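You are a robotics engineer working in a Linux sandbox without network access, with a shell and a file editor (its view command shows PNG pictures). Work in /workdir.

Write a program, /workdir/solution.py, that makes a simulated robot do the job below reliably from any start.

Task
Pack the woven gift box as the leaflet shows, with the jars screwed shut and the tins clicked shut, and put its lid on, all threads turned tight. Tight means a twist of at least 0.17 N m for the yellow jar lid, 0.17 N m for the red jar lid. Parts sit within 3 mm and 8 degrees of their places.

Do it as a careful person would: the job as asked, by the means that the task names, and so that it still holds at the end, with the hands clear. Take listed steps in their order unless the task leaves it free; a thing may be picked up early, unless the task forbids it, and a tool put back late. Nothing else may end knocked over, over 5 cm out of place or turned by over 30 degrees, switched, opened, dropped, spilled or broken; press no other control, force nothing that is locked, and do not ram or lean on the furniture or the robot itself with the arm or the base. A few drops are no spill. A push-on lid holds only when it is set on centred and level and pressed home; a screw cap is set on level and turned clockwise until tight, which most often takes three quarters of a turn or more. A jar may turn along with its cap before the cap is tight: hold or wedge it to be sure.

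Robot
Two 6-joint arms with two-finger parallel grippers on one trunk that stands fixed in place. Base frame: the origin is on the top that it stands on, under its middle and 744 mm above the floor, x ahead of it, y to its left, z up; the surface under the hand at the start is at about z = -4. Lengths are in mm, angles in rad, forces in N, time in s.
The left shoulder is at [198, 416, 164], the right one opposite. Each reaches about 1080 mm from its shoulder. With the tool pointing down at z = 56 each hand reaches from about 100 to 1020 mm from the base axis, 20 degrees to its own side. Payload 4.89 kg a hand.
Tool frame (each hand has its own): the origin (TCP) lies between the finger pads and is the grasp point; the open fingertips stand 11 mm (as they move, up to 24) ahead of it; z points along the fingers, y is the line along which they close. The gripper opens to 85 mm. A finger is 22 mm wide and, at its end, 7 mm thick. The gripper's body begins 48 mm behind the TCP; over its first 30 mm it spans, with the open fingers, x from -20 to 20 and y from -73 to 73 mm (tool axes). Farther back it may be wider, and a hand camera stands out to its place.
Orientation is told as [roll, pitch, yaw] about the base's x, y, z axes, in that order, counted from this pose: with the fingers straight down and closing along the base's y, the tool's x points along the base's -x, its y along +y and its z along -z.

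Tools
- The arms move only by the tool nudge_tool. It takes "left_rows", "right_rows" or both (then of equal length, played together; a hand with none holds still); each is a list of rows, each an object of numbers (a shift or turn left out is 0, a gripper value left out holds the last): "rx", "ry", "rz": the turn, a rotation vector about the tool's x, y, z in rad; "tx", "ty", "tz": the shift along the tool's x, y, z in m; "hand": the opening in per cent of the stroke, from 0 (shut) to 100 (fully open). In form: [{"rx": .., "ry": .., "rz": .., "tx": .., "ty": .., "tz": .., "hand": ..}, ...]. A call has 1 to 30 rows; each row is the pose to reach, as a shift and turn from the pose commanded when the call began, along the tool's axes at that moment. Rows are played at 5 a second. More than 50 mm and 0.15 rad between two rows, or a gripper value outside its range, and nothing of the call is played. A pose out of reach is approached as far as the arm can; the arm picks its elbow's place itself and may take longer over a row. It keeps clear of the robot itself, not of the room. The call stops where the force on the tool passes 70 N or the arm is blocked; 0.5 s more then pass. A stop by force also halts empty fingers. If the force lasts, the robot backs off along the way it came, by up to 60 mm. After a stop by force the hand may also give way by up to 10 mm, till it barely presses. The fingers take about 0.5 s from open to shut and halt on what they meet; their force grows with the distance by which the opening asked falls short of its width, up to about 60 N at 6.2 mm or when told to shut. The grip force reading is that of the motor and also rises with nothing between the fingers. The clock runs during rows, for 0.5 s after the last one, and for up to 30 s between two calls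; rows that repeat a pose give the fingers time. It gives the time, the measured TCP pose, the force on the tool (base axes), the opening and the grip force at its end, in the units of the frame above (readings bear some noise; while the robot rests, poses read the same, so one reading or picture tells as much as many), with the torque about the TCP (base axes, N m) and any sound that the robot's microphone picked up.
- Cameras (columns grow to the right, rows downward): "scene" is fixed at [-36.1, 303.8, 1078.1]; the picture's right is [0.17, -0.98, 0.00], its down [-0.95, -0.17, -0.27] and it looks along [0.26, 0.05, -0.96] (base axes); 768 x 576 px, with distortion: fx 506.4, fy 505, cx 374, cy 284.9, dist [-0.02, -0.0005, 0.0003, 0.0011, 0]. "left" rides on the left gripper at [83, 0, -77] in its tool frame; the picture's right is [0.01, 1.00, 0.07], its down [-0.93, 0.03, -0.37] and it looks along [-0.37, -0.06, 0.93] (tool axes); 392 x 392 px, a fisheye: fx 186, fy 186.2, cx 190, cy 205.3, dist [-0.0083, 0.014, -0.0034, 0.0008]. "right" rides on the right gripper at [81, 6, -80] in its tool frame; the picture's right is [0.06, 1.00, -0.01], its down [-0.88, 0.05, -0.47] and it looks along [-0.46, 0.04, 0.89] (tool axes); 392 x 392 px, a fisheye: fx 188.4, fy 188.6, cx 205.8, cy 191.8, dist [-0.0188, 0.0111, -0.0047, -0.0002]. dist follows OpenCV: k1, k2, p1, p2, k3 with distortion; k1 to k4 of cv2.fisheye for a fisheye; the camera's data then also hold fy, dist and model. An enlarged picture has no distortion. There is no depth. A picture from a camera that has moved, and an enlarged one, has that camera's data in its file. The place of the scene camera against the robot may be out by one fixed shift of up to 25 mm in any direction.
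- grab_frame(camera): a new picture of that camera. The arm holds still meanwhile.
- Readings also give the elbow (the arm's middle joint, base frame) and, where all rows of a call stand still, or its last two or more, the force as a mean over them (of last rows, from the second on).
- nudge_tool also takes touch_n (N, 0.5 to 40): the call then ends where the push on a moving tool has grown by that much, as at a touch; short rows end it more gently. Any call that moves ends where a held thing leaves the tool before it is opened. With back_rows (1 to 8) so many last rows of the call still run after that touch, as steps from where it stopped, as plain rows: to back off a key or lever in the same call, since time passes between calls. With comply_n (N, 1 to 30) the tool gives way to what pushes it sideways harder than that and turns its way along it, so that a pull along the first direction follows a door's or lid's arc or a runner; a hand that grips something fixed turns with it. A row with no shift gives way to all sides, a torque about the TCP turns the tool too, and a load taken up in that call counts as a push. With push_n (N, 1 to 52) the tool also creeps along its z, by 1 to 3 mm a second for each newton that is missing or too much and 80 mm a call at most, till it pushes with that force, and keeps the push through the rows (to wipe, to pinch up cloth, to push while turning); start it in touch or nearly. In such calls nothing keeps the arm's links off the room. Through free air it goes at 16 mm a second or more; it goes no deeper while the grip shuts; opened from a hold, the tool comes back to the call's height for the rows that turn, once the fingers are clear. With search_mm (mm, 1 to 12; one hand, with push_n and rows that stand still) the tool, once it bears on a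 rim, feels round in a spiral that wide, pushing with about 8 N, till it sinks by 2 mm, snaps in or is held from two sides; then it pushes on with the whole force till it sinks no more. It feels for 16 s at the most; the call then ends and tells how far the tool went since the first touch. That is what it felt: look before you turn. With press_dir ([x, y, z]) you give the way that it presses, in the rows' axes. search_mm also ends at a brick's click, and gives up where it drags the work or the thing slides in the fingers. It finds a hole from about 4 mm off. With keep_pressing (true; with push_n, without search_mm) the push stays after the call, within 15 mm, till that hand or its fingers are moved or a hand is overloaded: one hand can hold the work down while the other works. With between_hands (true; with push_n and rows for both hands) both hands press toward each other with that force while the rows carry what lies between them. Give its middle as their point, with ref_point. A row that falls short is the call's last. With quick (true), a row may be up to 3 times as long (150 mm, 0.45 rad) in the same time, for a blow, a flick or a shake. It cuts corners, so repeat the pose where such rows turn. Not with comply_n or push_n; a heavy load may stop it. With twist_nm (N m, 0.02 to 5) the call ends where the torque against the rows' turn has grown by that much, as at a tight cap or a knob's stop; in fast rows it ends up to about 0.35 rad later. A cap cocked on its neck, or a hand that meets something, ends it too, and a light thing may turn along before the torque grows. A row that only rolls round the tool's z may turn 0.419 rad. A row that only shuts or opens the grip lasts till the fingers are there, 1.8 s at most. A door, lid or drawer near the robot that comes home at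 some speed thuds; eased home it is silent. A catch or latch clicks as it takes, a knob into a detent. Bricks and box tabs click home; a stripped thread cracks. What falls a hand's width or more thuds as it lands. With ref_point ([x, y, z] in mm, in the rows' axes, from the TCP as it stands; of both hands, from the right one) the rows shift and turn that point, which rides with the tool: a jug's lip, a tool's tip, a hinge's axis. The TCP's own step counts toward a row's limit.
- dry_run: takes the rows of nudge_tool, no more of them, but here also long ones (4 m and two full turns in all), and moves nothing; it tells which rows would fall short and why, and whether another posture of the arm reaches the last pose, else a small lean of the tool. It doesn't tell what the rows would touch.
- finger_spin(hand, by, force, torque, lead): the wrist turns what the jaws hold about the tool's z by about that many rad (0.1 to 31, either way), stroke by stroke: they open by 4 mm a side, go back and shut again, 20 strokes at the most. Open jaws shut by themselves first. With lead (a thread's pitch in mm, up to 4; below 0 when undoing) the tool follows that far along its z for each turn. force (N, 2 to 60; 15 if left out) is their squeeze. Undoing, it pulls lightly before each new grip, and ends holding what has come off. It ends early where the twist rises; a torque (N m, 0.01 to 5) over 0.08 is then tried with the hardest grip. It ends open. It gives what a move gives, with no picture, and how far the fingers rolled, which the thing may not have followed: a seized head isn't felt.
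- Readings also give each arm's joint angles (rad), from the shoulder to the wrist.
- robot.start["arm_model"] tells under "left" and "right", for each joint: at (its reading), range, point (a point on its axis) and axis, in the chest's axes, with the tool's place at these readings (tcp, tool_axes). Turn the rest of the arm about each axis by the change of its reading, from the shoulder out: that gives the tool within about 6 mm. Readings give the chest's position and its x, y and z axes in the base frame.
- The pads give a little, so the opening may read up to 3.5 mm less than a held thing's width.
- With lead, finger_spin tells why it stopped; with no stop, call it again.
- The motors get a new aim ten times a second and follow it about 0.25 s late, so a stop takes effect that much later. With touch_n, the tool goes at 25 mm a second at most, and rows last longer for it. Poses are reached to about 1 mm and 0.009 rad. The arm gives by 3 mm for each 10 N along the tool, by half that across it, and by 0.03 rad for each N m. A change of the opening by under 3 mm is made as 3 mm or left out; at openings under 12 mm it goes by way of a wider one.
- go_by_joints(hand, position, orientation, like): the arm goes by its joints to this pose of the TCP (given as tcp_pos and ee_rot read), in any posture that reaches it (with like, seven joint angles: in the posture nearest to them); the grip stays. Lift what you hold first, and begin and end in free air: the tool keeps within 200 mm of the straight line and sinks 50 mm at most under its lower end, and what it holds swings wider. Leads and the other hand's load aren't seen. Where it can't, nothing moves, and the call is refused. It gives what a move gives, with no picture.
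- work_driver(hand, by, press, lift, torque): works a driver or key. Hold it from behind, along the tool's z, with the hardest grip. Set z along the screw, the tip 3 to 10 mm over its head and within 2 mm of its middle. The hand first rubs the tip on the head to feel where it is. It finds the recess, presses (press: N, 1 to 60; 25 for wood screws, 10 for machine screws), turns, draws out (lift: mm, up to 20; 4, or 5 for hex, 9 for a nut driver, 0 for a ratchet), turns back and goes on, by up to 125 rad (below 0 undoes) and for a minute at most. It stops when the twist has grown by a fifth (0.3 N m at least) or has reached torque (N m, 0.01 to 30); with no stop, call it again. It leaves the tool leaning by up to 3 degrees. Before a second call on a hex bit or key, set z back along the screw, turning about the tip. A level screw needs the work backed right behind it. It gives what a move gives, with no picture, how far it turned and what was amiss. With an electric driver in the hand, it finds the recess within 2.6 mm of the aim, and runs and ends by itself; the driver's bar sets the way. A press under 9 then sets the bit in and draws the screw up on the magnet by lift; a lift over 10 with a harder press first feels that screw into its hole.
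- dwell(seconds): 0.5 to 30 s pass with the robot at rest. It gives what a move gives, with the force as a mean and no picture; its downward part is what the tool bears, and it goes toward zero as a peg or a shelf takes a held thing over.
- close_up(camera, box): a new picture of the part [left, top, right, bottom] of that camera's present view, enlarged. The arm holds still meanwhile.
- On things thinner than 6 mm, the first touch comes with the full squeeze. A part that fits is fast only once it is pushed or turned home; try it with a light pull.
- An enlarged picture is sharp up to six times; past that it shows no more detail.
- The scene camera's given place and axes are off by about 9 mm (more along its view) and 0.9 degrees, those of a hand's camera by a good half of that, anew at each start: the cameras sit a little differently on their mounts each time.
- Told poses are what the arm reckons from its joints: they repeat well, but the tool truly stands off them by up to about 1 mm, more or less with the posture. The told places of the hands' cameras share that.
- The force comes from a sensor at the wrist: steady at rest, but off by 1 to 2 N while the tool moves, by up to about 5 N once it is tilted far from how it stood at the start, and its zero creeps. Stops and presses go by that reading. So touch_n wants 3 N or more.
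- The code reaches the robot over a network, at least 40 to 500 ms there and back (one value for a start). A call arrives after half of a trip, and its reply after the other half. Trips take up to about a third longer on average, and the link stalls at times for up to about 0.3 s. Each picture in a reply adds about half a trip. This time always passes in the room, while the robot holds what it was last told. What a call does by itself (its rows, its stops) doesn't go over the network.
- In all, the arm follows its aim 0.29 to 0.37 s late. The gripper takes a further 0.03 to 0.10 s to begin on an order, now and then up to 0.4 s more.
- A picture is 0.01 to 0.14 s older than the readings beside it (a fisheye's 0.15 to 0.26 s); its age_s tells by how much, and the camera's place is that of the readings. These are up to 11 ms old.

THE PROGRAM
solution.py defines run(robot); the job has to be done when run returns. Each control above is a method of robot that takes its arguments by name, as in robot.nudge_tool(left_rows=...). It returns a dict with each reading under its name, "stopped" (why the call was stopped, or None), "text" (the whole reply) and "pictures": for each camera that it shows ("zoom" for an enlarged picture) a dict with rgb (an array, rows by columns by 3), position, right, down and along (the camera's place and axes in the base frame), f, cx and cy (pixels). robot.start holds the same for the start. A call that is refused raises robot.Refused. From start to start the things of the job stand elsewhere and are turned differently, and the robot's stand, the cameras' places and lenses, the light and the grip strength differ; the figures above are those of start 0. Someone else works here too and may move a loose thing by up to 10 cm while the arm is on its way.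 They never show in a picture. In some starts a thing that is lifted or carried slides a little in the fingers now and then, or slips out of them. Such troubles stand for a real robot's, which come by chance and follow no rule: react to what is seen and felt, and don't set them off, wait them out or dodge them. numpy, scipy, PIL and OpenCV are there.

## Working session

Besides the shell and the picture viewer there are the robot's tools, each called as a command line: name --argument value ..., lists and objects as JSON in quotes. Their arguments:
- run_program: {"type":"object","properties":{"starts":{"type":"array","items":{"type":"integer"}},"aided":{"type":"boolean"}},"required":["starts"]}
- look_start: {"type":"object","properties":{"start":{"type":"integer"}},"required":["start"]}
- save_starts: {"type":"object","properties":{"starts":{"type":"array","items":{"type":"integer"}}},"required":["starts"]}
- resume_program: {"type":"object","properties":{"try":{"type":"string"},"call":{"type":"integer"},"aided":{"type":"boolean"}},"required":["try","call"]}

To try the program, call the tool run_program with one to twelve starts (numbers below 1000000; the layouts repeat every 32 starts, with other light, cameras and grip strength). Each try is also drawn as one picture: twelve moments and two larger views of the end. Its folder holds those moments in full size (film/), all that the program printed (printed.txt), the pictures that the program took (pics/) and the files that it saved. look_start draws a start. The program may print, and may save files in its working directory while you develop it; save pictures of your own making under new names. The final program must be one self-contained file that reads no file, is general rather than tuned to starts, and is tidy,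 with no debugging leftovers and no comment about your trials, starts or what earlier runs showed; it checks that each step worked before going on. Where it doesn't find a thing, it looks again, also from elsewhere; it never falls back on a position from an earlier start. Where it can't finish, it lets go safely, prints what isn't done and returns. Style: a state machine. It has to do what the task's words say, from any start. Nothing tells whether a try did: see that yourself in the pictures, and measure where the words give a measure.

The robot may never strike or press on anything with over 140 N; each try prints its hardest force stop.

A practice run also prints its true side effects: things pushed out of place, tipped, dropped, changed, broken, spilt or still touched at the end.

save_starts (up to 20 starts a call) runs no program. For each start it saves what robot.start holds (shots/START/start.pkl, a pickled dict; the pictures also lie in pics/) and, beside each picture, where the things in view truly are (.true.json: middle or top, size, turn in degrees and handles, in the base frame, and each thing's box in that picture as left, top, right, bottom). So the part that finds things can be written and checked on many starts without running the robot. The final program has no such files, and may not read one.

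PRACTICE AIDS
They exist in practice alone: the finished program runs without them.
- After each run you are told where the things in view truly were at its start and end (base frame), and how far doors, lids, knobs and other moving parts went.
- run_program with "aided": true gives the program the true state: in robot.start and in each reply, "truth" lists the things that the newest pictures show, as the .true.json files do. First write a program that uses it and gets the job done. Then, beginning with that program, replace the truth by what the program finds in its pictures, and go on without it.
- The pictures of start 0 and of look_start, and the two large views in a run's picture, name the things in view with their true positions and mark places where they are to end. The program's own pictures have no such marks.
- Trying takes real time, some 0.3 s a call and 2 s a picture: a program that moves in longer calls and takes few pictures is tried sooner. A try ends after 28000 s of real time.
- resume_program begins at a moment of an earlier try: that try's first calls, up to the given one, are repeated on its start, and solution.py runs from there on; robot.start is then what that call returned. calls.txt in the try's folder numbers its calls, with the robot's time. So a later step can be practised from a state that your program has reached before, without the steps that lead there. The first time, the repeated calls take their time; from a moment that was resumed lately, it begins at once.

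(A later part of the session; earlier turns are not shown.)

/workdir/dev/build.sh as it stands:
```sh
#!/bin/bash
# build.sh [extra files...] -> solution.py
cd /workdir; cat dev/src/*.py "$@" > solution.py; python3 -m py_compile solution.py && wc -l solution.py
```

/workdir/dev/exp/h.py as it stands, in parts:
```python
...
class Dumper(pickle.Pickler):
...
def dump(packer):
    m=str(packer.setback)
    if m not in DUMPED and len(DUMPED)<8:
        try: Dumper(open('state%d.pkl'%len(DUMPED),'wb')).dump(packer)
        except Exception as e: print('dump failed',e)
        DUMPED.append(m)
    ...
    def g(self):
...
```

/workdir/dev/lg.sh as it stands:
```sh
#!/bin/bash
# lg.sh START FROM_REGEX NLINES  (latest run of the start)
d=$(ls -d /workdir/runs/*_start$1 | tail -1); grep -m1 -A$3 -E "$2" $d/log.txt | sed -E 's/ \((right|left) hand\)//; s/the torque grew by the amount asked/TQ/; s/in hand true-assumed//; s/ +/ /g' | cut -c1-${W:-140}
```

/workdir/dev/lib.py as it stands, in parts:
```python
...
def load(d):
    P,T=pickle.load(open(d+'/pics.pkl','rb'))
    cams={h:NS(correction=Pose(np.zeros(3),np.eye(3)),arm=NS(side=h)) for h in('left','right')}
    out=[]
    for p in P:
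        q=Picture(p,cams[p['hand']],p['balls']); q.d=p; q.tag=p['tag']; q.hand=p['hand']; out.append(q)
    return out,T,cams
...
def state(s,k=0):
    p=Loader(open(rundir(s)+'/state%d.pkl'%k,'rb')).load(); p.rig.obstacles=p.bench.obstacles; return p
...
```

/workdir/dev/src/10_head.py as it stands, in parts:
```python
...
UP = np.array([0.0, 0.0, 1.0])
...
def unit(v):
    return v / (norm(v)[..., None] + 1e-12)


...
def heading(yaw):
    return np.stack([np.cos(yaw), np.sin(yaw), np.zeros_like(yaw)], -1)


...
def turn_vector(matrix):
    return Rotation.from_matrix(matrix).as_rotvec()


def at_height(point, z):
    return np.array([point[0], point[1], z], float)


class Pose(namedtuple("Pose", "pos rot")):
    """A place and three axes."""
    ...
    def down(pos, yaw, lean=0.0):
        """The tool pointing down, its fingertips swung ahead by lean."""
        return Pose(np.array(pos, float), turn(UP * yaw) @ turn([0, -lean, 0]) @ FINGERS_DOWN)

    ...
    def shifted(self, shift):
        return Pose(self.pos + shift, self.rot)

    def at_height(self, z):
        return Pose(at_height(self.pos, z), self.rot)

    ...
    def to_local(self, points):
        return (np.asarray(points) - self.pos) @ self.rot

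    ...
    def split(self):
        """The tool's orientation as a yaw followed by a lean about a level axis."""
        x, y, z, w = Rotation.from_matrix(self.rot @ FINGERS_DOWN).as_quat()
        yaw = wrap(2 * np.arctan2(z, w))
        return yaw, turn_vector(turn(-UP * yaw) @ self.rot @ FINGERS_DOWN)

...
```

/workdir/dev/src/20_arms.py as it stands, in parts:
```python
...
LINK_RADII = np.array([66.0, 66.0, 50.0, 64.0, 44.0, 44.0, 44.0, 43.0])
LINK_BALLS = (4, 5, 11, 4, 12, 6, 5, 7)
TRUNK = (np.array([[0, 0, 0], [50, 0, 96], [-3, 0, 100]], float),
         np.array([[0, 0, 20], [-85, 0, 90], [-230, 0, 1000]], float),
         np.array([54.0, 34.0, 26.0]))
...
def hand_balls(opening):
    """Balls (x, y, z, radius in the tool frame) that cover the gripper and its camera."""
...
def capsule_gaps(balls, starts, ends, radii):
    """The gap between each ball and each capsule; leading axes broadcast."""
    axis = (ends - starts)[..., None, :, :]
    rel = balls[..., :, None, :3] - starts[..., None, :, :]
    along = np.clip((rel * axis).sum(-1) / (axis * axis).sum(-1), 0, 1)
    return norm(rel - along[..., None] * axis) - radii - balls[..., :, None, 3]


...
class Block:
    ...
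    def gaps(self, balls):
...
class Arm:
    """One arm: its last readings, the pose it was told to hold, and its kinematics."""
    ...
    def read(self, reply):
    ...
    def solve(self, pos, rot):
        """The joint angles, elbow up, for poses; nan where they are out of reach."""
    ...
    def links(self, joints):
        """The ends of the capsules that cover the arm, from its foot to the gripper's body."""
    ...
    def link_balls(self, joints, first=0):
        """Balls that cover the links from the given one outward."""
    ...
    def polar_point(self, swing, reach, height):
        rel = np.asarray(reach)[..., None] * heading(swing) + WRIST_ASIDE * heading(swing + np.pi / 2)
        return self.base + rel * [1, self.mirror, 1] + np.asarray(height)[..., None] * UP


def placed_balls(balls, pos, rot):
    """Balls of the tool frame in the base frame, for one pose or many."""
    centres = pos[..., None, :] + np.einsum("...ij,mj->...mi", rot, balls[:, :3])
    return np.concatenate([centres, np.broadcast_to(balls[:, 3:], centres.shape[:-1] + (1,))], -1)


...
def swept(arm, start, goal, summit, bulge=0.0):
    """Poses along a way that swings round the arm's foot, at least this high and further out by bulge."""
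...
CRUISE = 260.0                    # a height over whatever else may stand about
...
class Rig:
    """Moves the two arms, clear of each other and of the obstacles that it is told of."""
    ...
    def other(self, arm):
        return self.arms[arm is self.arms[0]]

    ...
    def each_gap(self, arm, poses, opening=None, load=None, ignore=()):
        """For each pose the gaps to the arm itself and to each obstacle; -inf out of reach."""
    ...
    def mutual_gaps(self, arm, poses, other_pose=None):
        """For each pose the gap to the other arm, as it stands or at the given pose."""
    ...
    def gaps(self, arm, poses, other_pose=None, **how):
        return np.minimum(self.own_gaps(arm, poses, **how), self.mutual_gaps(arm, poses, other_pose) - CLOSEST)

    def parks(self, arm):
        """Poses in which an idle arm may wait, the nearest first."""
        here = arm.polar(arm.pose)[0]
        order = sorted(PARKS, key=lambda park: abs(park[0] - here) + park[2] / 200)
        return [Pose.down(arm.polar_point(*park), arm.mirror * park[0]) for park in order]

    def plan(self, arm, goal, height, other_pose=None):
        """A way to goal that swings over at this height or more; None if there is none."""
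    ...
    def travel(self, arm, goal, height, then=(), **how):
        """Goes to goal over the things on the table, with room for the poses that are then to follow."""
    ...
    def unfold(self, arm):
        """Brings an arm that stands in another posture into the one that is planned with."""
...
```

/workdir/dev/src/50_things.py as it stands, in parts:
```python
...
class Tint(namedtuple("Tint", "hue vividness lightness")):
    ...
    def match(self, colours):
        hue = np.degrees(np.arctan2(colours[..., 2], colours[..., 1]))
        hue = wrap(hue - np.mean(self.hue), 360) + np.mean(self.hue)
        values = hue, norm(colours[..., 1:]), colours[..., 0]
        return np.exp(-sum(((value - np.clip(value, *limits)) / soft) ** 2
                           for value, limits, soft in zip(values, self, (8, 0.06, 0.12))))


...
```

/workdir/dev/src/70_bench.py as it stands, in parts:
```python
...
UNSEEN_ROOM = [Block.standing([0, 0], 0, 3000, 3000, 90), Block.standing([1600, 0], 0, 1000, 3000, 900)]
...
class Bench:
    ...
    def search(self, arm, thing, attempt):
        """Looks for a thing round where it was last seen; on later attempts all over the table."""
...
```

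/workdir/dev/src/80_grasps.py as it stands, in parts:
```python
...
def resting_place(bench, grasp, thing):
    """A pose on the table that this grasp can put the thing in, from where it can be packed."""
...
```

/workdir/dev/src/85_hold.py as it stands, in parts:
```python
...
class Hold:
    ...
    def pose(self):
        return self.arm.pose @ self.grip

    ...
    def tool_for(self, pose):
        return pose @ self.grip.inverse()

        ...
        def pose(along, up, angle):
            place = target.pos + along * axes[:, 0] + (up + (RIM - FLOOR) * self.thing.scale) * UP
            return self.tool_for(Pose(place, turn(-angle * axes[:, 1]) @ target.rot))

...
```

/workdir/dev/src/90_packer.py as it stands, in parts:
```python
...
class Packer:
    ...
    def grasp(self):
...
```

```bash
cd /workdir && W=130 dev/lg.sh 5 "CLICK green lid right" 44; W=130 dev/lg.sh 5 "SCREW yellow lid" 36
```

```text
CLICK green lid right # 520 t 1064.8
 # 522 touch_n=4.0 row 26: touch [349.6 263.9 91.3] yaw 3.08 lean [-2 -1] F [0 0 1] T 0.0 w 42.0
 # 523 push_n=15 [350.1 264.6 90.7] yaw 3.08 lean [2 0] F [ 0 -1 13] T 0.01 w 42.0
 # 524 push_n=26 [350.2 264.7 84.3] yaw 3.08 lean [ 4 -4] F [ 0 0 20] T 0.0 w 41.5
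 # 525 push_n=36 [350.2 264.6 83.0] yaw 3.08 lean [2 3] F [ 0 -2 34] T 0.0 w 41.5
 # 526 push_n=45 [350.2 264.6 82.6] yaw 3.08 lean [2 3] F [ 1 0 44] T 0.0 w 42.0
 # 527 push_n=52 [350.1 264.9 82.4] yaw 3.08 lean [-1 3] F [ 1 -1 52] T 0.0 w 42.0
 # 528 push_n=52 [349.7 264.8 82.4] yaw 3.08 lean [0 1] F [ 2 2 51] T 0.0 w 42.0
 # 529 push_n=26.0 [349.1 262.7 82.7] yaw 3.08 lean [-7 -1] F [ 2 6 28] T 0.0 w 42.0
CLICK: the green lid did not click
CARRY green lid right # 532 t 1093.0
 m77 green tin [350.2 263.3 2.8] d [-0.4 -0.4 0.2] sup 0.68 0.67 err [-0.9 0.2 -0.2] 
 h78 [-0.2 0.5 -7.2] tilt 0 w 41.5/41.9 37.1
 seen [ 0.0 0.0 -8.2] sup 0.95 SLID [ 0.0 0.0 -8.8]
CLICK green lid right # 539 t 1106.3
 # 541 touch_n=4.0 row 30: touch [348.9 263.5 84.8] yaw 3.08 lean [ 1 -2] F [0 0 2] T 0.0 w 41.5
 # 542 push_n=15 [349.4 263.5 83.4] yaw 3.08 lean [1 0] F [-2 -1 12] T -0.03 w 41.5
 # 543 push_n=26 [349.9 263.8 82.7] yaw 3.08 lean [7 1] F [-2 -3 24] T -0.01 w 42.0
 # 544 push_n=36 [350.0 264.2 82.5] yaw 3.08 lean [8 2] F [-1 -3 35] T 0.0 w 42.0
 # 545 push_n=45 [349.7 264.8 82.3] yaw 3.08 lean [8 1] F [ 1 -2 44] T -0.01 w 42.0
 # 546 push_n=52 [349.6 265.0 82.2] yaw 3.08 lean [3 1] F [ 2 -1 51] T 0.0 w 42.0
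 # 547 push_n=52 [349.0 264.3 82.3] yaw 3.08 lean [4 5] F [ 3 4 52] T 0.0 w 42.0
 # 548 push_n=26.0 [347.9 262.4 82.5] yaw 3.08 lean [-7 -4] F [ 3 5 28] T 0.0 w 42.0
CLICK: the green lid did not click
CARRY green lid right # 551 t 1135.2
 MOVED green fingerroot tin [351.0, 263.0, 39.0] [357.0, 264.0, 39.0] 0
 m79 green tin [356.5 264.4 2.3] d [ 6.3 1.1 -0.5] sup 0.72 0.71 err [-0.6 0.3 -0.7] 
 h80 [ 0.5 0.4 -7.8] tilt 0 w 41.5/41.9 36.9
 seen [-0.0 0.0 -8.4] sup 0.91 SLID [ 0.0 0.0 -9.0]
CLICK green lid right # 558 t 1145.2
 # 560 touch_n=4.0 row 23: touch [355.8 264.5 84.7] yaw 3.08 lean [2 3] F [0 0 1] T -0.01 w 41.5
 # 561 push_n=15 [356.1 265.0 83.3] yaw 3.07 lean [2 0] F [-1 -3 12] T -0.02 w 41.5
 # 562 push_n=26 [356.4 265.0 83.0] yaw 3.07 lean [7 4] F [-2 -2 24] T -0.02 w 42.0
 # 563 push_n=36 [356.6 265.2 82.8] yaw 3.07 lean [5 4] F [-1 -3 35] T 0.0 w 42.0
 # 564 push_n=45 [356.8 265.5 82.7] yaw 3.07 lean [7 4] F [ 0 -3 45] T 0.0 w 42.0
 # 565 push_n=52 [356.7 265.4 82.7] yaw 3.07 lean [5 6] F [ 2 1 51] T 0.0 w 42.0
 # 566 push_n=52 [356.2 265.2 81.7] yaw 3.07 lean [ 4 29] F [ 4 -1 51] T -0.01 w 42.0
 # 567 push_n=26.0 [354.9 264.5 82.3] yaw 3.07 lean [-1 7] F [ 5 4 28] T -0.09 w 42.0
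CLICK: the green lid did not click
PUT_ASIDE green lid right # 570 t 1173.0
PUT_ASIDE: the right arm fell short of [322.0 367.0 46.0] (the rows fell short)
PUT_ASIDE green lid right # 574 t 1184.3
PUT_ASIDE: the right arm fell short of [322.0 367.0 46.0] (the rows fell short)
PUT_ASIDE green lid right # 577 t 1190.3
PUT_ASIDE: the right arm fell short of [322.0 367.0 46.0] (the rows fell short)
SCREW yellow lid left # 334 t 668.8
 # 336 touch_n=4.0 row 21: touch [297.3 266.7 93.9] yaw 2.83 lean [4 2] F [1 1 1] T -0.01 w 40.8
 # 337 push_n=16 [297.7 266.6 93.5] yaw 2.83 lean [7 0] F [ 0 1 14] T 0.0 w 40.8
 # 338 push_n=16 [297.8 266.5 93.7] yaw 2.83 lean [9 0] F [ 0 0 16] T 0.0 w 40.8
 # 339 push_n=16 twist_nm=0.09 [297.1 266.8 92.1] yaw -0.18 lean [ 8 -1] F [ 0 1 15] T 0.0 w 40.8
 # 340 push_n=16 twist_nm=0.09 [297.9 266.4 90.8] yaw -3.06 lean [ 9 -1] F [ 2 1 16] T -0.01 w 40.8
 # 350 push_n=16 [298.3 267.0 89.2] yaw 2.83 lean [ 4 13] F [-1 2 14] T 0.0 w 40.3
 # 351 push_n=16 [298.0 267.2 89.2] yaw 2.83 lean [2 8] F [ 1 1 15] T 0.0 w 40.3
 # 352 push_n=16 twist_nm=0.09 row 6: TQ [297.6 266.6 89.0] yaw 2.19 lean [5 7] F [2 1 2] T -0.03 w 40.3
 # 353 push_n=18 [298.0 266.5 88.6] yaw 2.19 lean [6 6] F [-1 1 16] T -0.01 w 40.3
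 # 354 push_n=36 [298.7 266.0 82.6] yaw 2.19 lean [4 5] F [-2 1 30] T 0.01 w 40.3
 # 355 push_n=52 [299.2 266.4 81.7] yaw 2.19 lean [10 4] F [-2 0 49] T 0.0 w 40.3
 # 356 push_n=52 [299.2 266.4 81.6] yaw 2.19 lean [9 6] F [ 1 0 52] T -0.01 w 40.3
 # 357 push_n=52 twist_nm=0.26 row 3: TQ [299.0 266.5 81.9] yaw 2.17 lean [4 9] F [0 2 4] T -0.05 w 40.3
CHECK yellow lid left # 359 t 735.7
 m48 box [320.7 207.6 -0.5] d [-0.0 1.0 -0.3] sup 0.95 0.91 err [-0.3 0.6 1.5] 
 m49 yellow jar [297.1 269.4 4.6] d [-2.0 1.1 0.9] sup 0.81 0.75 err [0.1 0.2 1.5] 
 => [('yellow jar', [3.12, 1.03, 0.0], False)]
GRASP yellow jar left # 365 t 741.2 (3.1, 0.0, 0.0, 10.0, 18.0) False
 m50 yellow jar [297.6 269.6 4.6] d [ 0.5 0.2 -0.0] sup 0.98 0.98 err [0.6 0.5 1.5] 
 m51 yellow jar [297.6 269.5 4.0] d [-0.0 -0.1 -0.5] sup 0.95 0.92 err [0.6 0.4 1.0] 
 h52 [ 0.5 -0.4 2.5] tilt 0 w 40.8/40.9 38.8
 seen [-0.6 0.0 -0.0] sup 0.95 
SET_DOWN yellow jar left # 374 t 758.0
 # 376 touch_n=4.0 row 4: touch [297.2 266.4 91.7] yaw -0.07 lean [2 0] F [1 1 2] T -0.01 w 40.8
CHECK yellow jar left # 378 t 764.8
 m53 box [321.2 207.7 -0.2] d [0.5 0.1 0.3] sup 0.99 0.98 err [0.2 0.7 1.8] 
 m54 yellow jar [296.6 266.9 4.3] d [-0.9 0.3 -0.2] sup 0.88 0.80 err [ 0.5 -0.1 1.2] 
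 => [('yellow jar', [0.59, 0.44, 0.0], True)]
GRASP red lid left # 384 t 770.3 (1.6, 0.0, 0.0, 10.0, 18.0) False
 m55 red lid [391.5 344.9 -1.8] d [ 0.3 -0.6 0.0] sup 0.98 0.98 err [ 0.5 -0.1 0.7] 
 m56 red lid [391.7 344.9 -1.6] d [0.2 0.0 0.2] sup 0.94 0.90 err [ 0.7 -0.1 0.8] 
 h57 [ 0.1 -0.8 0.7] tilt 0 w 40.8/40.9 43.0
 seen [ 0.1 -0.0 -0.2] sup 0.98 
CARRY red lid left # 392 t 784.7
 m58 red jar [289.2 151.5 3.0] d [-0.5 -0.9 -0.7] sup 0.98 0.96 err [ 0.1 -0.3 -0.1] 
 h59 [0.1 0.1 0.6] tilt 0 w 40.3/40.9 40.4
```

```bash
cd /workdir && cat > dev/push.py <<'E'
import re,sys,glob
for d in sorted(sum((glob.glob('/workdir/runs/%s_start*'%r) for r in sys.argv[1:]),[])):
    out=[];cur=None
    for l in open(d+'/log.txt'):
        m=re.match(r'([A-Z_]+) (\w+)',l)
        if m:
            cur=[m[2]] if m[1] in('SCREW','CLICK') else None
            if cur: out.append(cur); z0=None
        m=re.search(r'push_n=([\d.]+)(.*?)\[ *(\S+) +(\S+) +(\S+)\] yaw (\S+).*F \[.* (\S+)\] T (\S+)',l)
        if m and cur is not None:
            f=float(m[1]); z=float(m[5])
            if f==16:
                if 'torque' in m[2]: cur.append('s%s'%m[6])
                continue
            if z0 is None: z0=z; continue
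            cur.append('%s:%.1f'%(m[7],z-z0)+('*' if 'snap' in m[2] else '')+('(%s%s)'%('TQ' if 'torque' in m[2] else 'T'+m[8]+' ',m[6]) if 'twist' in m[2] else ''))
    for o in out[:4]: print(d.split('start')[1],' '.join(o))
E
python3 dev/push.py 019 020
```

```text
1 yellow s3.13 35:-0.2 51:-0.4 51:-0.5 3:-0.2(TQ3.00)
1 red s1.42 35:-0.3 50:-0.4 52:-0.5 4:0.0(TQ1.29)
1 green 28:-0.1 41:-0.2 21:-0.3
1 blue 29:-0.1 41:-0.2 22:-0.2
3 yellow s2.05 32:-3.8 48:-7.1 52:-7.2 1:-7.0(TQ2.05)
3 red s1.82 30:-5.0 50:-5.9 51:-6.0 2:-5.6(TQ1.81)
10 yellow s2.76 34:-1.1 45:-8.7 52:-8.8 4:-8.5(TQ2.74)
10 red s2.96 33:-1.4 45:-9.0 52:-9.0 4:-8.5(TQ2.95)
10 green 25:-1.3* 14:-1.0
10 blue 24:-1.0* 14:-1.0
11 yellow 35:-0.7 45:-8.3 51:-8.4 4:-8.0(TQ0.72)
11 red 34:-0.7 46:-7.3 51:-7.4 4:-7.3(TQ0.58)
11 green 24:-1.3* 13:-1.1
11 blue 25:-1.3* 13:-1.1
14 yellow s0.51 35:-0.1 50:-0.3 51:-0.4 4:0.0(TQ0.23)
14 red s0.20 35:0.2 50:0.1 51:0.1 3:0.2(TQ0.01)
14 green 24:-1.4* 14:-1.1
14 blue 24:-1.4* 13:-1.0
15 yellow s1.83 35:-0.8 50:-1.2 51:-1.7 2:-5.8(TQ1.61)
15 red s0.17 36:-0.1 51:-0.9 51:-1.1 5:-1.2(TQ-0.03)
15 green 25:-1.3* 14:-0.9
15 blue 25:-0.1 14:0.1
4 yellow s2.69 35:-0.2 51:-0.8 51:-1.1 3:-4.1(TQ2.31)
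4 red s2.84 35:-0.1 51:-0.8 51:-1.1 4:-3.5(TQ2.55)
4 green 25:-0.2 13:0.0
4 blue 24:-1.3* 13:-1.2
5 yellow s2.19 30:-6.0 49:-6.9 52:-7.0 4:-6.7(TQ2.17)
5 red s1.75 31:-3.9 50:-5.2 51:-5.3 2:-5.7(TQ1.75)
5 green 19:-5.9 33:-8.1 44:-8.4 51:-8.6 52:-8.6 27:-8.4
5 green 25:-0.2 35:-0.2 45:-0.3 51:-0.4 52:-0.4 28:-0.2
8 yellow s1.39 34:-0.2 50:-0.4 51:-0.5 2:0.4(TQ1.05)
8 red s1.28 34:-0.4 50:-0.6 51:-0.6 4:0.2(TQ0.83)
8 green 25:-0.2 13:0.2
8 blue 25:-0.1 13:-0.1
```

```bash
cd /workdir
W=170 dev/lg.sh 12 "GRASP red jar" 40 | grep -v "^ m" | head -30; cat > dev/k3.py <<'E'
exec(open('/workdir/dev/lib.py').read())
p=state(12,3); rig=p.rig; a=p.arm; o=rig.other(a); b=p.bench
print(a.side,a.pose.pos,a.pose.split(),a.joints,o.pose.pos,o.joints,p.hold.grasp[1:], b.box.pose.pos,[x.side for x in b.calibrated])
t=resting_place(b,p.hold.grasp,p.thing); g=p.hold.tool_for(t.at_height(t.pos[2]+30)); print(g.pos,g.split())
print(rig.gaps(a,[a.aim,g]),rig.mutual_gaps(a,[a.aim,g]),rig.each_gap(a,[a.aim,g]).round())
for park in [None]+rig.parks(o): print(park and park.pos, rig.mutual_gaps(a,[a.aim,g],park), rig.plan(a,g,0,park) is not None, park and rig.plan(o,park,CRUISE) is not None)
E
python3 dev/k3.py
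```

```text
GRASP red jar left # 266 t 535.7 (2.4, -0.6, 0.0, 10.5, 18.0) True
GRASP: the fingers have closed to 39.6 mm
GRASP red jar left # 276 t 563.2 (5.2, 0.6, 0.0, 10.5, 18.0) True
GRASP: the fingers have closed to 40.0 mm
GRASP red jar left # 285 t 582.7 (6.0, 0.6, 0.0, 10.5, 18.0) True
GRASP: the fingers have closed to 39.6 mm
GRASP red jar left # 295 t 609.3 (1.6, -0.6, 0.0, 10.5, 18.0) True
GRASP: the fingers met something at the red jar
GRASP red jar left # 303 t 628.5 (2.4, -0.6, 0.0, 10.5, 18.0) True
GRASP: the fingers have closed to 39.6 mm
GRASP red jar left # 312 t 645.8 (5.2, 0.6, 0.0, 10.5, 18.0) True
GRASP: the fingers have closed to 39.6 mm
GRASP red jar left # 321 t 665.4 (6.0, 0.6, 0.0, 10.5, 18.0) True
GRASP: the fingers have closed to 38.4 mm
GRASP red jar right # 331 t 692.8 (6.0, 0.6, 0.0, 10.5, 18.0) True
 h50 [-1.4 -0.9 1.0] tilt 0 w 36.4/36.0 45.7
 seen [ -0.0 0.0 -11.7] sup 0.67 
PUT_ASIDE red jar right # 342 t 723.0
PUT_ASIDE: the right arm has no free way to [447.0 93.0 106.0]
PUT_ASIDE red jar right # 344 t 737.1
PUT_ASIDE: the right arm has no free way to [447.0 93.0 106.0]
PUT_ASIDE red jar right # 344 t 737.1
PUT_ASIDE: the right arm has no free way to [447.0 93.0 106.0]
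PUT_ASIDE red jar right # 344 t 737.1
PUT_ASIDE: the right arm has no free way to [447.0 93.0 106.0]Traceback (most recent call last):
  File "/workdir/dev/k3.py", line 3, in <module>
    print(a.side,a.pose.pos,a.pose.split(),a.joints,o.pose.pos,o.joints,p.hold.grasp[1:], b.box.pose.pos,[x.side for x in b.calibrated])
                                                                        ^^^^^^^^^^^^
AttributeError: 'NoneType' object has no attribute 'grasp'
```

```bash
cd /workdir && ls runs/020_start12/*.pkl; sed -i 's/state(12,3)/state(12,5)/' dev/k3.py && python3 dev/k3.py
```

```text
runs/020_start12/meas.pkl
runs/020_start12/meta.pkl
runs/020_start12/state0.pkl
runs/020_start12/state1.pkl
runs/020_start12/state2.pkl
runs/020_start12/state3.pkl
runs/020_start12/state4.pkl
runs/020_start12/state5.pkl
right [188.  355.  172.8] (np.float64(2.878), array([ 0. , -0.6,  0. ])) [ 1.06  0.75  1.04  1.62  0.99 -1.87] [390.2 286.2 429.7] [ 0.   -0.35  1.64  1.29  1.57  0.  ] (np.float64(6.021385919380436), 0.6, 0, 10.5, 18) [308.46 226.23  -8.26] ['right']
[446.89  93.49 106.24] (np.float64(2.0926038366148134), array([-0. , -0.6, -0. ]))
[-4.33 27.94] [  3.67 244.82] [[ 96. 272. 166.  95. 264. 252. 298.  74.  68. 259.  72.  93.  87. 209. 186. 240. 332. 140. 261. 195. 117. 109. 158.]
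 [211. 263. 161.  28. 147.  53. 115.  40.  49.  58. 199. 271. 364. 525. 442. 312. 472. 206. 270.  86. 105. 145.  97.]]
None [  3.67 244.82] False None
[460. 286. 330.] [ -6.24 174.94] False True
[480.61 452.35 330.  ] [-14.62 277.8 ] True True
[390. 286. 430.] [  3.64 244.95] False True
[413.61 650.04 330.  ] [-78.35 257.46] True False
[416.13 425.09 430.  ] [-14.62 277.8 ] True True
[260.04 791.4  330.  ] [-65.04 284.22] True False
[370.1 595.2 430. ] [-78.35 257.46] True False
[ 57.49 841.84 330.  ] [ -4.47 345.75] True False
[248.14 722.42 430.  ] [-65.04 284.22] True False
[-144.45  789.    330.  ] [ 26.94 397.  ] True False
[ 80.12 775.6  430.  ] [-15.47 345.75] True False
[-284.59  663.33  330.  ] [ 29.83 397.  ] True False
[-92.83 741.71 430.  ] [ 26.94 392.75] True False
[-217.55  643.21  430.  ] [ 29.83 397.  ] True False
```

```bash
cd /workdir && cat > dev/exp/e7.py <<'E'

def main(robot):
    rig=Rig(robot); rng=np.random.default_rng(int(abs(robot.start['right_tcp_pos'][0])*10)); OUT=[]
    for arm in rig.arms: rig.unfold(arm)
    for arm in rig.arms[::-1]:
        other=rig.other(arm); m=arm.mirror
        rig.obstacles=lambda i:UNSEEN_ROOM
        for park in ([(-0.4,400,330),(-1.4,400,330),(-2.4,400,330),(-2.85,400,330),(0.0,330,430),(-0.4,330,430)] if m>0 else [(-0.4,400,330),(-2.4,400,330)]):
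            rig.obstacles=lambda i:UNSEEN_ROOM
            try:
                rig.travel(arm,Pose.down([350,-50*m,280],m*1.0),CRUISE)
                rig.travel(other,Pose.down(other.polar_point(*park),other.mirror*park[0]),CRUISE)
            except Setback as e: print(e); continue
            rig.obstacles=lambda i:[]
            n=0
            for trial in range(3000):
                c=other.base if rng.random()<0.6 else (np.zeros(3) if rng.random()<0.6 else arm.base)
                a=rng.uniform(-2.2,2.2); goal=Pose.down(c+rng.uniform(90,260)*heading(a)+UP*rng.uniform(30,220),rng.uniform(-3.14,3.14),rng.choice([0,0,0,0.3,-0.3,0.6,-0.6]))
                first=goal.shifted(110*unit(heading(a+rng.normal()*0.5)+UP*rng.uniform(0,1)))
                g=rig.gaps(arm,[first,goal])
                if not(g[0]>35 and -80<g[1]<-5): continue
                way=swept(arm,arm.aim,first,250)
                if rig.gaps(arm,way).min()<33: continue
                way=[way[i] for i in np.unique(np.linspace(0,len(way)-1,10).astype(int))]
                fine=[Pose(first.pos+(goal.pos-first.pos)*s,goal.rot) for s in np.linspace(0.05,1,20)]
                rows=[dict(zip(("tx","ty","tz","rx","ry","rz"),np.r_[arm.aim.to_local(p.pos)/1000,turn_vector(arm.aim.rot.T@p.rot)].tolist())) for p in way+fine]
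                try: r=robot.dry_run(**{arm.side+'_rows':rows})
                except robot.Refused as e: print('refused',e); continue
                OUT.append((arm.side,[tuple(p) for p in way+fine],tuple(other.pose),other.joints,arm.opening,r['text'])); n+=1
                if n>=50: break
            print(arm.side,park,n)
    pickle.dump(OUT,open('dry.pkl','wb'))
E
dev/build.sh dev/exp/h.py dev/exp/e7.py
```

```text
2234 solution.py
```

run_program --starts '[9]' --aided true

```text
start 9: the program ran to its end; ended at 81 s after 417 calls; force stops 0; side effects: none; picture: runs/021_start9/film.png
truly, at the start (base frame, mm): woven gift box middle [290.0, 68.0, 23.0], turned -97.0 degrees; woven lid middle [369.0, -144.0, 39.0], turned -96.0 degrees; long divider middle [474.0, 137.0, 19.0], turned 90.0 degrees; short divider middle [393.0, 151.0, 24.0], turned 87.0 degrees; short divider middle [425.0, 149.0, 24.0], turned 87.0 degrees; yellow turmeric jar middle [10.0, 272.0, 34.0], turned -125.0 degrees; red ginger jar middle [498.0, 365.0, 34.0], turned -108.0 degrees; green fingerroot tin middle [278.0, 313.0, 34.0], turned 132.0 degrees; blue galangal tin middle [214.0, 437.0, 34.0], turned -117.0 degrees; purple tea carton middle [95.0, 23.0, 35.0], turned 54.0 degrees; white tea carton middle [160.0, -145.0, 35.0], turned 30.0 degrees; yellow jar lid middle [410.0, 297.0, 6.0], turned -180.0 degrees; red jar lid middle [357.0, 504.0, 6.0], turned 176.0 degrees; green tin lid middle [156.0, 227.0, 6.0], turned 86.0 degrees; blue tin lid middle [261.0, 216.0, 6.0], turned 157.0 degrees; leaflet middle [604.0, 121.0, 131.0], turned -87.0 degrees
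truly, at the end (base frame, mm): woven gift box middle [290.0, 68.0, 23.0], turned -97.0 degrees; woven lid middle [369.0, -144.0, 39.0], turned -96.0 degrees; long divider middle [474.0, 137.0, 19.0], turned 90.0 degrees; short divider middle [393.0, 151.0, 24.0], turned 87.0 degrees; short divider middle [425.0, 149.0, 24.0], turned 87.0 degrees; yellow turmeric jar middle [10.0, 272.0, 34.0], turned -125.0 degrees; red ginger jar middle [498.0, 365.0, 34.0], turned -108.0 degrees; green fingerroot tin middle [278.0, 313.0, 34.0], turned 132.0 degrees; blue galangal tin middle [214.0, 437.0, 34.0], turned -117.0 degrees; purple tea carton middle [95.0, 23.0, 35.0], turned 54.0 degrees; white tea carton middle [160.0, -145.0, 35.0], turned 30.0 degrees; yellow jar lid middle [410.0, 297.0, 6.0], turned -180.0 degrees; red jar lid middle [357.0, 504.0, 6.0], turned 176.0 degrees; green tin lid middle [156.0, 227.0, 6.0], turned 86.0 degrees; blue tin lid middle [261.0, 216.0, 6.0], turned 157.0 degrees; slotted holder middle [425.0, 149.0, 8.0], turned -93.0 degrees
```

```bash
cd /workdir && cat runs/021_start9/log.txt | tail -12; python3 - <<'E'
import pickle,re,collections
O=pickle.load(open('runs/021_start9/dry.pkl','rb'))
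print(O[0][-1][:900]); print(O[1][-1][:600])
C=collections.Counter(re.sub(r'[-\d.]+(, [-\d.]+)*','N',o[-1])[:200] for o in O)
for k,v in C.most_common(14): print(v,k)
E
```

```text
right (-0.4, 400, 330) 50
right (-1.4, 400, 330) 50
right (-2.4, 400, 330) 50
right (-2.85, 400, 330) 50
right (0.0, 330, 430) 50
right (-0.4, 330, 430) 50
left (-0.4, 400, 330) 50
left (-2.4, 400, 330) 50
real 140 cpu 12 clock 76.8
right hand would fall short: row 27, 28, 29, 30 (row 27: the arm would meet the robot's body; short by 3.0 mm and 0.0 rad; no clear posture reaches the last pose from here; it does with the tool turned by [0.122, 0.227, 0.07] rad about the base axes)
right hand would fall short: row 22, 23, 24, 25, 26, 27, 28, 29, 30 (row 22: the arm would meet the other arm; short by 8.0 mm and 0.0 rad; no clear posture reaches the last pose from here; it does with the tool turned by [0.052, 0.524, 0.0] rad about the base axes)
76 right hand would fall short: row N (row N: the arm would meet the robot's body; short by N mm and N rad; no clear posture reaches the last pose from here; it does with the tool turned by [N] rad about
68 right hand would fall short: row N (row N: the arm would meet the other arm; short by N mm and N rad; no clear posture reaches the last pose from here)
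57 right hand would fall short: row N (row N: the arm would meet the other arm; short by N mm and N rad; no clear posture reaches the last pose from here; it does with the tool turned by [N] rad about th
49 every row is in reach
35 right hand would fall short: row N (row N: joint N at its end (N is at the shoulder); short by N mm and N rad; no clear posture reaches the last pose from here; it does with the tool turned by [N] rad
25 left hand would fall short: row N (row N: the arm would meet the robot's body; short by N mm and N rad; no clear posture reaches the last pose from here; it does with the tool turned by [N] rad about 
25 left hand would fall short: row N (row N: the arm would meet the other arm; short by N mm and N rad; no clear posture reaches the last pose from here)
24 right hand would fall short: row N (row N: the arm would meet the robot's body; short by N mm and N rad; no clear posture reaches the last pose from here)
21 left hand would fall short: row N (row N: the arm would meet the other arm; short by N mm and N rad; no clear posture reaches the last pose from here; it does with the tool turned by [N] rad about the
9 left hand would fall short: row N (row N: joint N at its end (N is at the shoulder); short by N mm and N rad; no clear posture reaches the last pose from here; it does with the tool turned by [N] rad 
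5 left hand would fall short: row N (row N: the arm would meet the robot's body; short by N mm and N rad; no clear posture reaches the last pose from here)
4 right hand would fall short: row N (row N: joint N at its end (N is at the shoulder); short by N mm and N rad; no clear posture reaches the last pose from here)
1 left hand would fall short: row N (row N: joint N at its end (N is at the shoulder); short by N mm and N rad; no clear posture reaches the last pose from here)
1 left hand would fall short: row N (row N: the arm would meet the robot's body; short by N mm and N rad; another posture of the arm reaches the last pose)
```

```bash
cd /workdir && cat > dev/k4.py <<'E'
exec(open('/workdir/dev/lib.py').read())
import re,collections
O=pickle.load(open('/workdir/runs/021_start9/dry.pkl','rb'))
st=pickle.load(open('/workdir/shots/9/start.pkl','rb')); arms={s:Arm(s,st) for s in('left','right')}
R=collections.defaultdict(list); D=[]
def pairs(a,o,pose,oj,opose):
    j=a.solve(*pose)
    if np.isnan(j[0]): return None
    hb=hand_balls(85); balls=np.concatenate([placed_balls(hb,*pose),a.link_balls(j,1)])
    name=np.array(['fing' if b[2]>-40 else 'cam' if b[0]>40 else 'back' if b[0]<-30 else 'knuck' for b in hb]+['L%d'%l for l in np.repeat(np.arange(8),LINK_BALLS)[LINK_BALLS[0]:]])
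    out={}
    for tag,g in (('other',capsule_gaps(balls,*o.links(oj),LINK_RADII)),('trunk',capsule_gaps(balls,*TRUNK))):
        i,k=np.unravel_index(g.argmin(),g.shape); out[tag]=(g.min(),name[i],k)
    s,e=a.links(j); g=capsule_gaps(balls,s[:5],e[:5],LINK_RADII[:5]); g[np.isin(name,['L1','L2','L3','L4'])]=999; g[np.isin(name,['L5','L6','L7']),3:]=999
    i,k=np.unravel_index(g.argmin(),g.shape); out['self']=(g.min(),name[i],k)
    return out,j
for side,poses,opose,oj,op,text in O:
    a=arms[side]; o=arms['left' if side=='right' else 'right']; poses=[Pose(*p) for p in poses]
    m=re.search(r'\(row (\d+): (.*?); short by ([\d.]+)',text)
    if not m:
        p,j=pairs(a,o,poses[-1],oj,opose); k=min(p,key=lambda k:p[k][0]); R[('ok',k)+p[k][1:]].append(p[k][0]); continue
    i=int(m[1])-1
    if i<11: R[('early',m[2][:30])].append(i); continue
    pose=poses[i].shifted(-float(m[3])*unit(poses[i].pos-poses[i-1].pos)); r=pairs(a,o,pose,oj,opose)
    if not r: continue
    p,j=r
    if 'joint' in m[2]: R[(m[2][:8],)].append(j); continue
    k='other' if 'other' in m[2] else min(p,key=lambda k:p[k][0])
    R[(m[2][-9:],k)+p[k][1:]].append(p[k][0])
for k in sorted(R,key=str):
    v=np.array(R[k]); print(*k,len(v),np.sort(v).round().astype(int) if v.ndim==1 else v[:8])
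E
python3 dev/k4.py
```

```text
ot's body other cam 0 2 [13 21]
ot's body other knuck 0 11 [ 4 10 10 11 13 14 14 17 18 19 25]
ot's body other knuck 1 1 [12]
ot's body self L6 2 1 [36]
ot's body self back 1 1 [15]
ot's body self cam 1 23 [-1  1  3  7  7  7  8  8  8  9  9  9  9  9 10 10 14 16 16 17 22 24 26]
ot's body self fing 1 28 [11 12 13 15 15 15 15 15 16 16 17 18 18 18 19 19 21 21 22 22 23 23 23 23 23 24 24 26]
ot's body self knuck 0 2 [18 20]
ot's body self knuck 1 25 [ 7 11 13 13 13 15 17 18 18 19 19 19 21 21 21 21 21 21 22 22 22 22 23 26 26]
ot's body trunk L3 2 14 [-14 -14 -13 -12 -12 -11  -5  -5  -2   5   8  10  13  24]
ot's body trunk L6 2 9 [-12 -11  -7  -7  -7  -6  -3  -2   0]
ot's body trunk L7 1 1 [-32]
ot's body trunk L7 2 2 [-9 -3]
ot's body trunk cam 2 6 [-16 -16 -15 -13  -8  -8]
ot's body trunk knuck 1 3 [-16 -13 -13]
early the arm would meet the robot's 2 [9 9]
early joint 6 at its end (1 is at th 48 [5 5 5 5 6 6 6 6 6 6 6 7 7 7 7 7 7 7 7 7 7 7 7 8 8 8 8 8 8 8 8 8 8 8 8 9 9 9 9 9 9 9 9 9 9 9 9 9]
ok other L7 0 2 [ 7 11]
ok other L7 2 3 [-2  6  6]
ok other back 0 1 [3]
ok other back 1 2 [6 8]
ok other cam 0 4 [-6  2  5  8]
ok other cam 1 1 [2]
ok other cam 2 1 [8]
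ok other fing 0 1 [9]
ok other fing 1 1 [10]
ok other knuck 0 1 [8]
ok other knuck 1 2 [ 8 10]
ok self cam 1 1 [2]
ok trunk L6 2 1 [-6]
ok trunk back 1 1 [-6]
ok trunk cam 1 6 [-42 -17 -15  -7  -6  -5]
ok trunk cam 2 2 [-8 -7]
ok trunk fing 1 7 [-38 -18 -16 -12  -8  -8  -6]
ok trunk knuck 1 10 [-36 -32 -25 -23 -15 -12 -11 -10  -9  -5]
ok trunk knuck 2 2 [-11  -5]
other arm other L6 1 1 [14]
other arm other L6 2 7 [-8 -7  1  8 11 22 35]
other arm other L7 1 1 [16]
other arm other L7 2 7 [ 8 11 14 14 15 21 24]
other arm other L7 3 1 [43]
other arm other back 0 6 [ 1  4  7 12 12 13]
other arm other back 1 14 [ 5  5  6  6  6  6 10 12 12 13 15 17 18 20]
other arm other back 2 3 [ 3  9 25]
other arm other cam 0 10 [-6 -4 -2  0  0  0  2  6 13 15]
other arm other cam 1 12 [ 0  1  1  1  7  7  8 11 11 23 28 28]
other arm other cam 2 3 [ 2 10 11]
other arm other fing 0 5 [ 3  3 13 17 23]
other arm other fing 1 23 [ 5  6  7 11 12 14 14 14 16 16 16 18 19 20 21 21 21 24 24 25 26 31 32]
other arm other fing 2 1 [35]
other arm other knuck 0 31 [ 2  3  4  4  5  6  7  7  7  7  8  8  9  9 10 10 10 10 10 11 12 12 12 13 13 13 14 15 15 18 18]
other arm other knuck 1 39 [ 1  3  3  4  5  5  5  6  7  7  8  9  9  9 10 10 10 11 11 11 11 12 13 15 15 15 16 16 16 16 17 18 18 18 19 21 22 26 28]
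other arm other knuck 2 7 [20 21 23 25 30 35 36]
```

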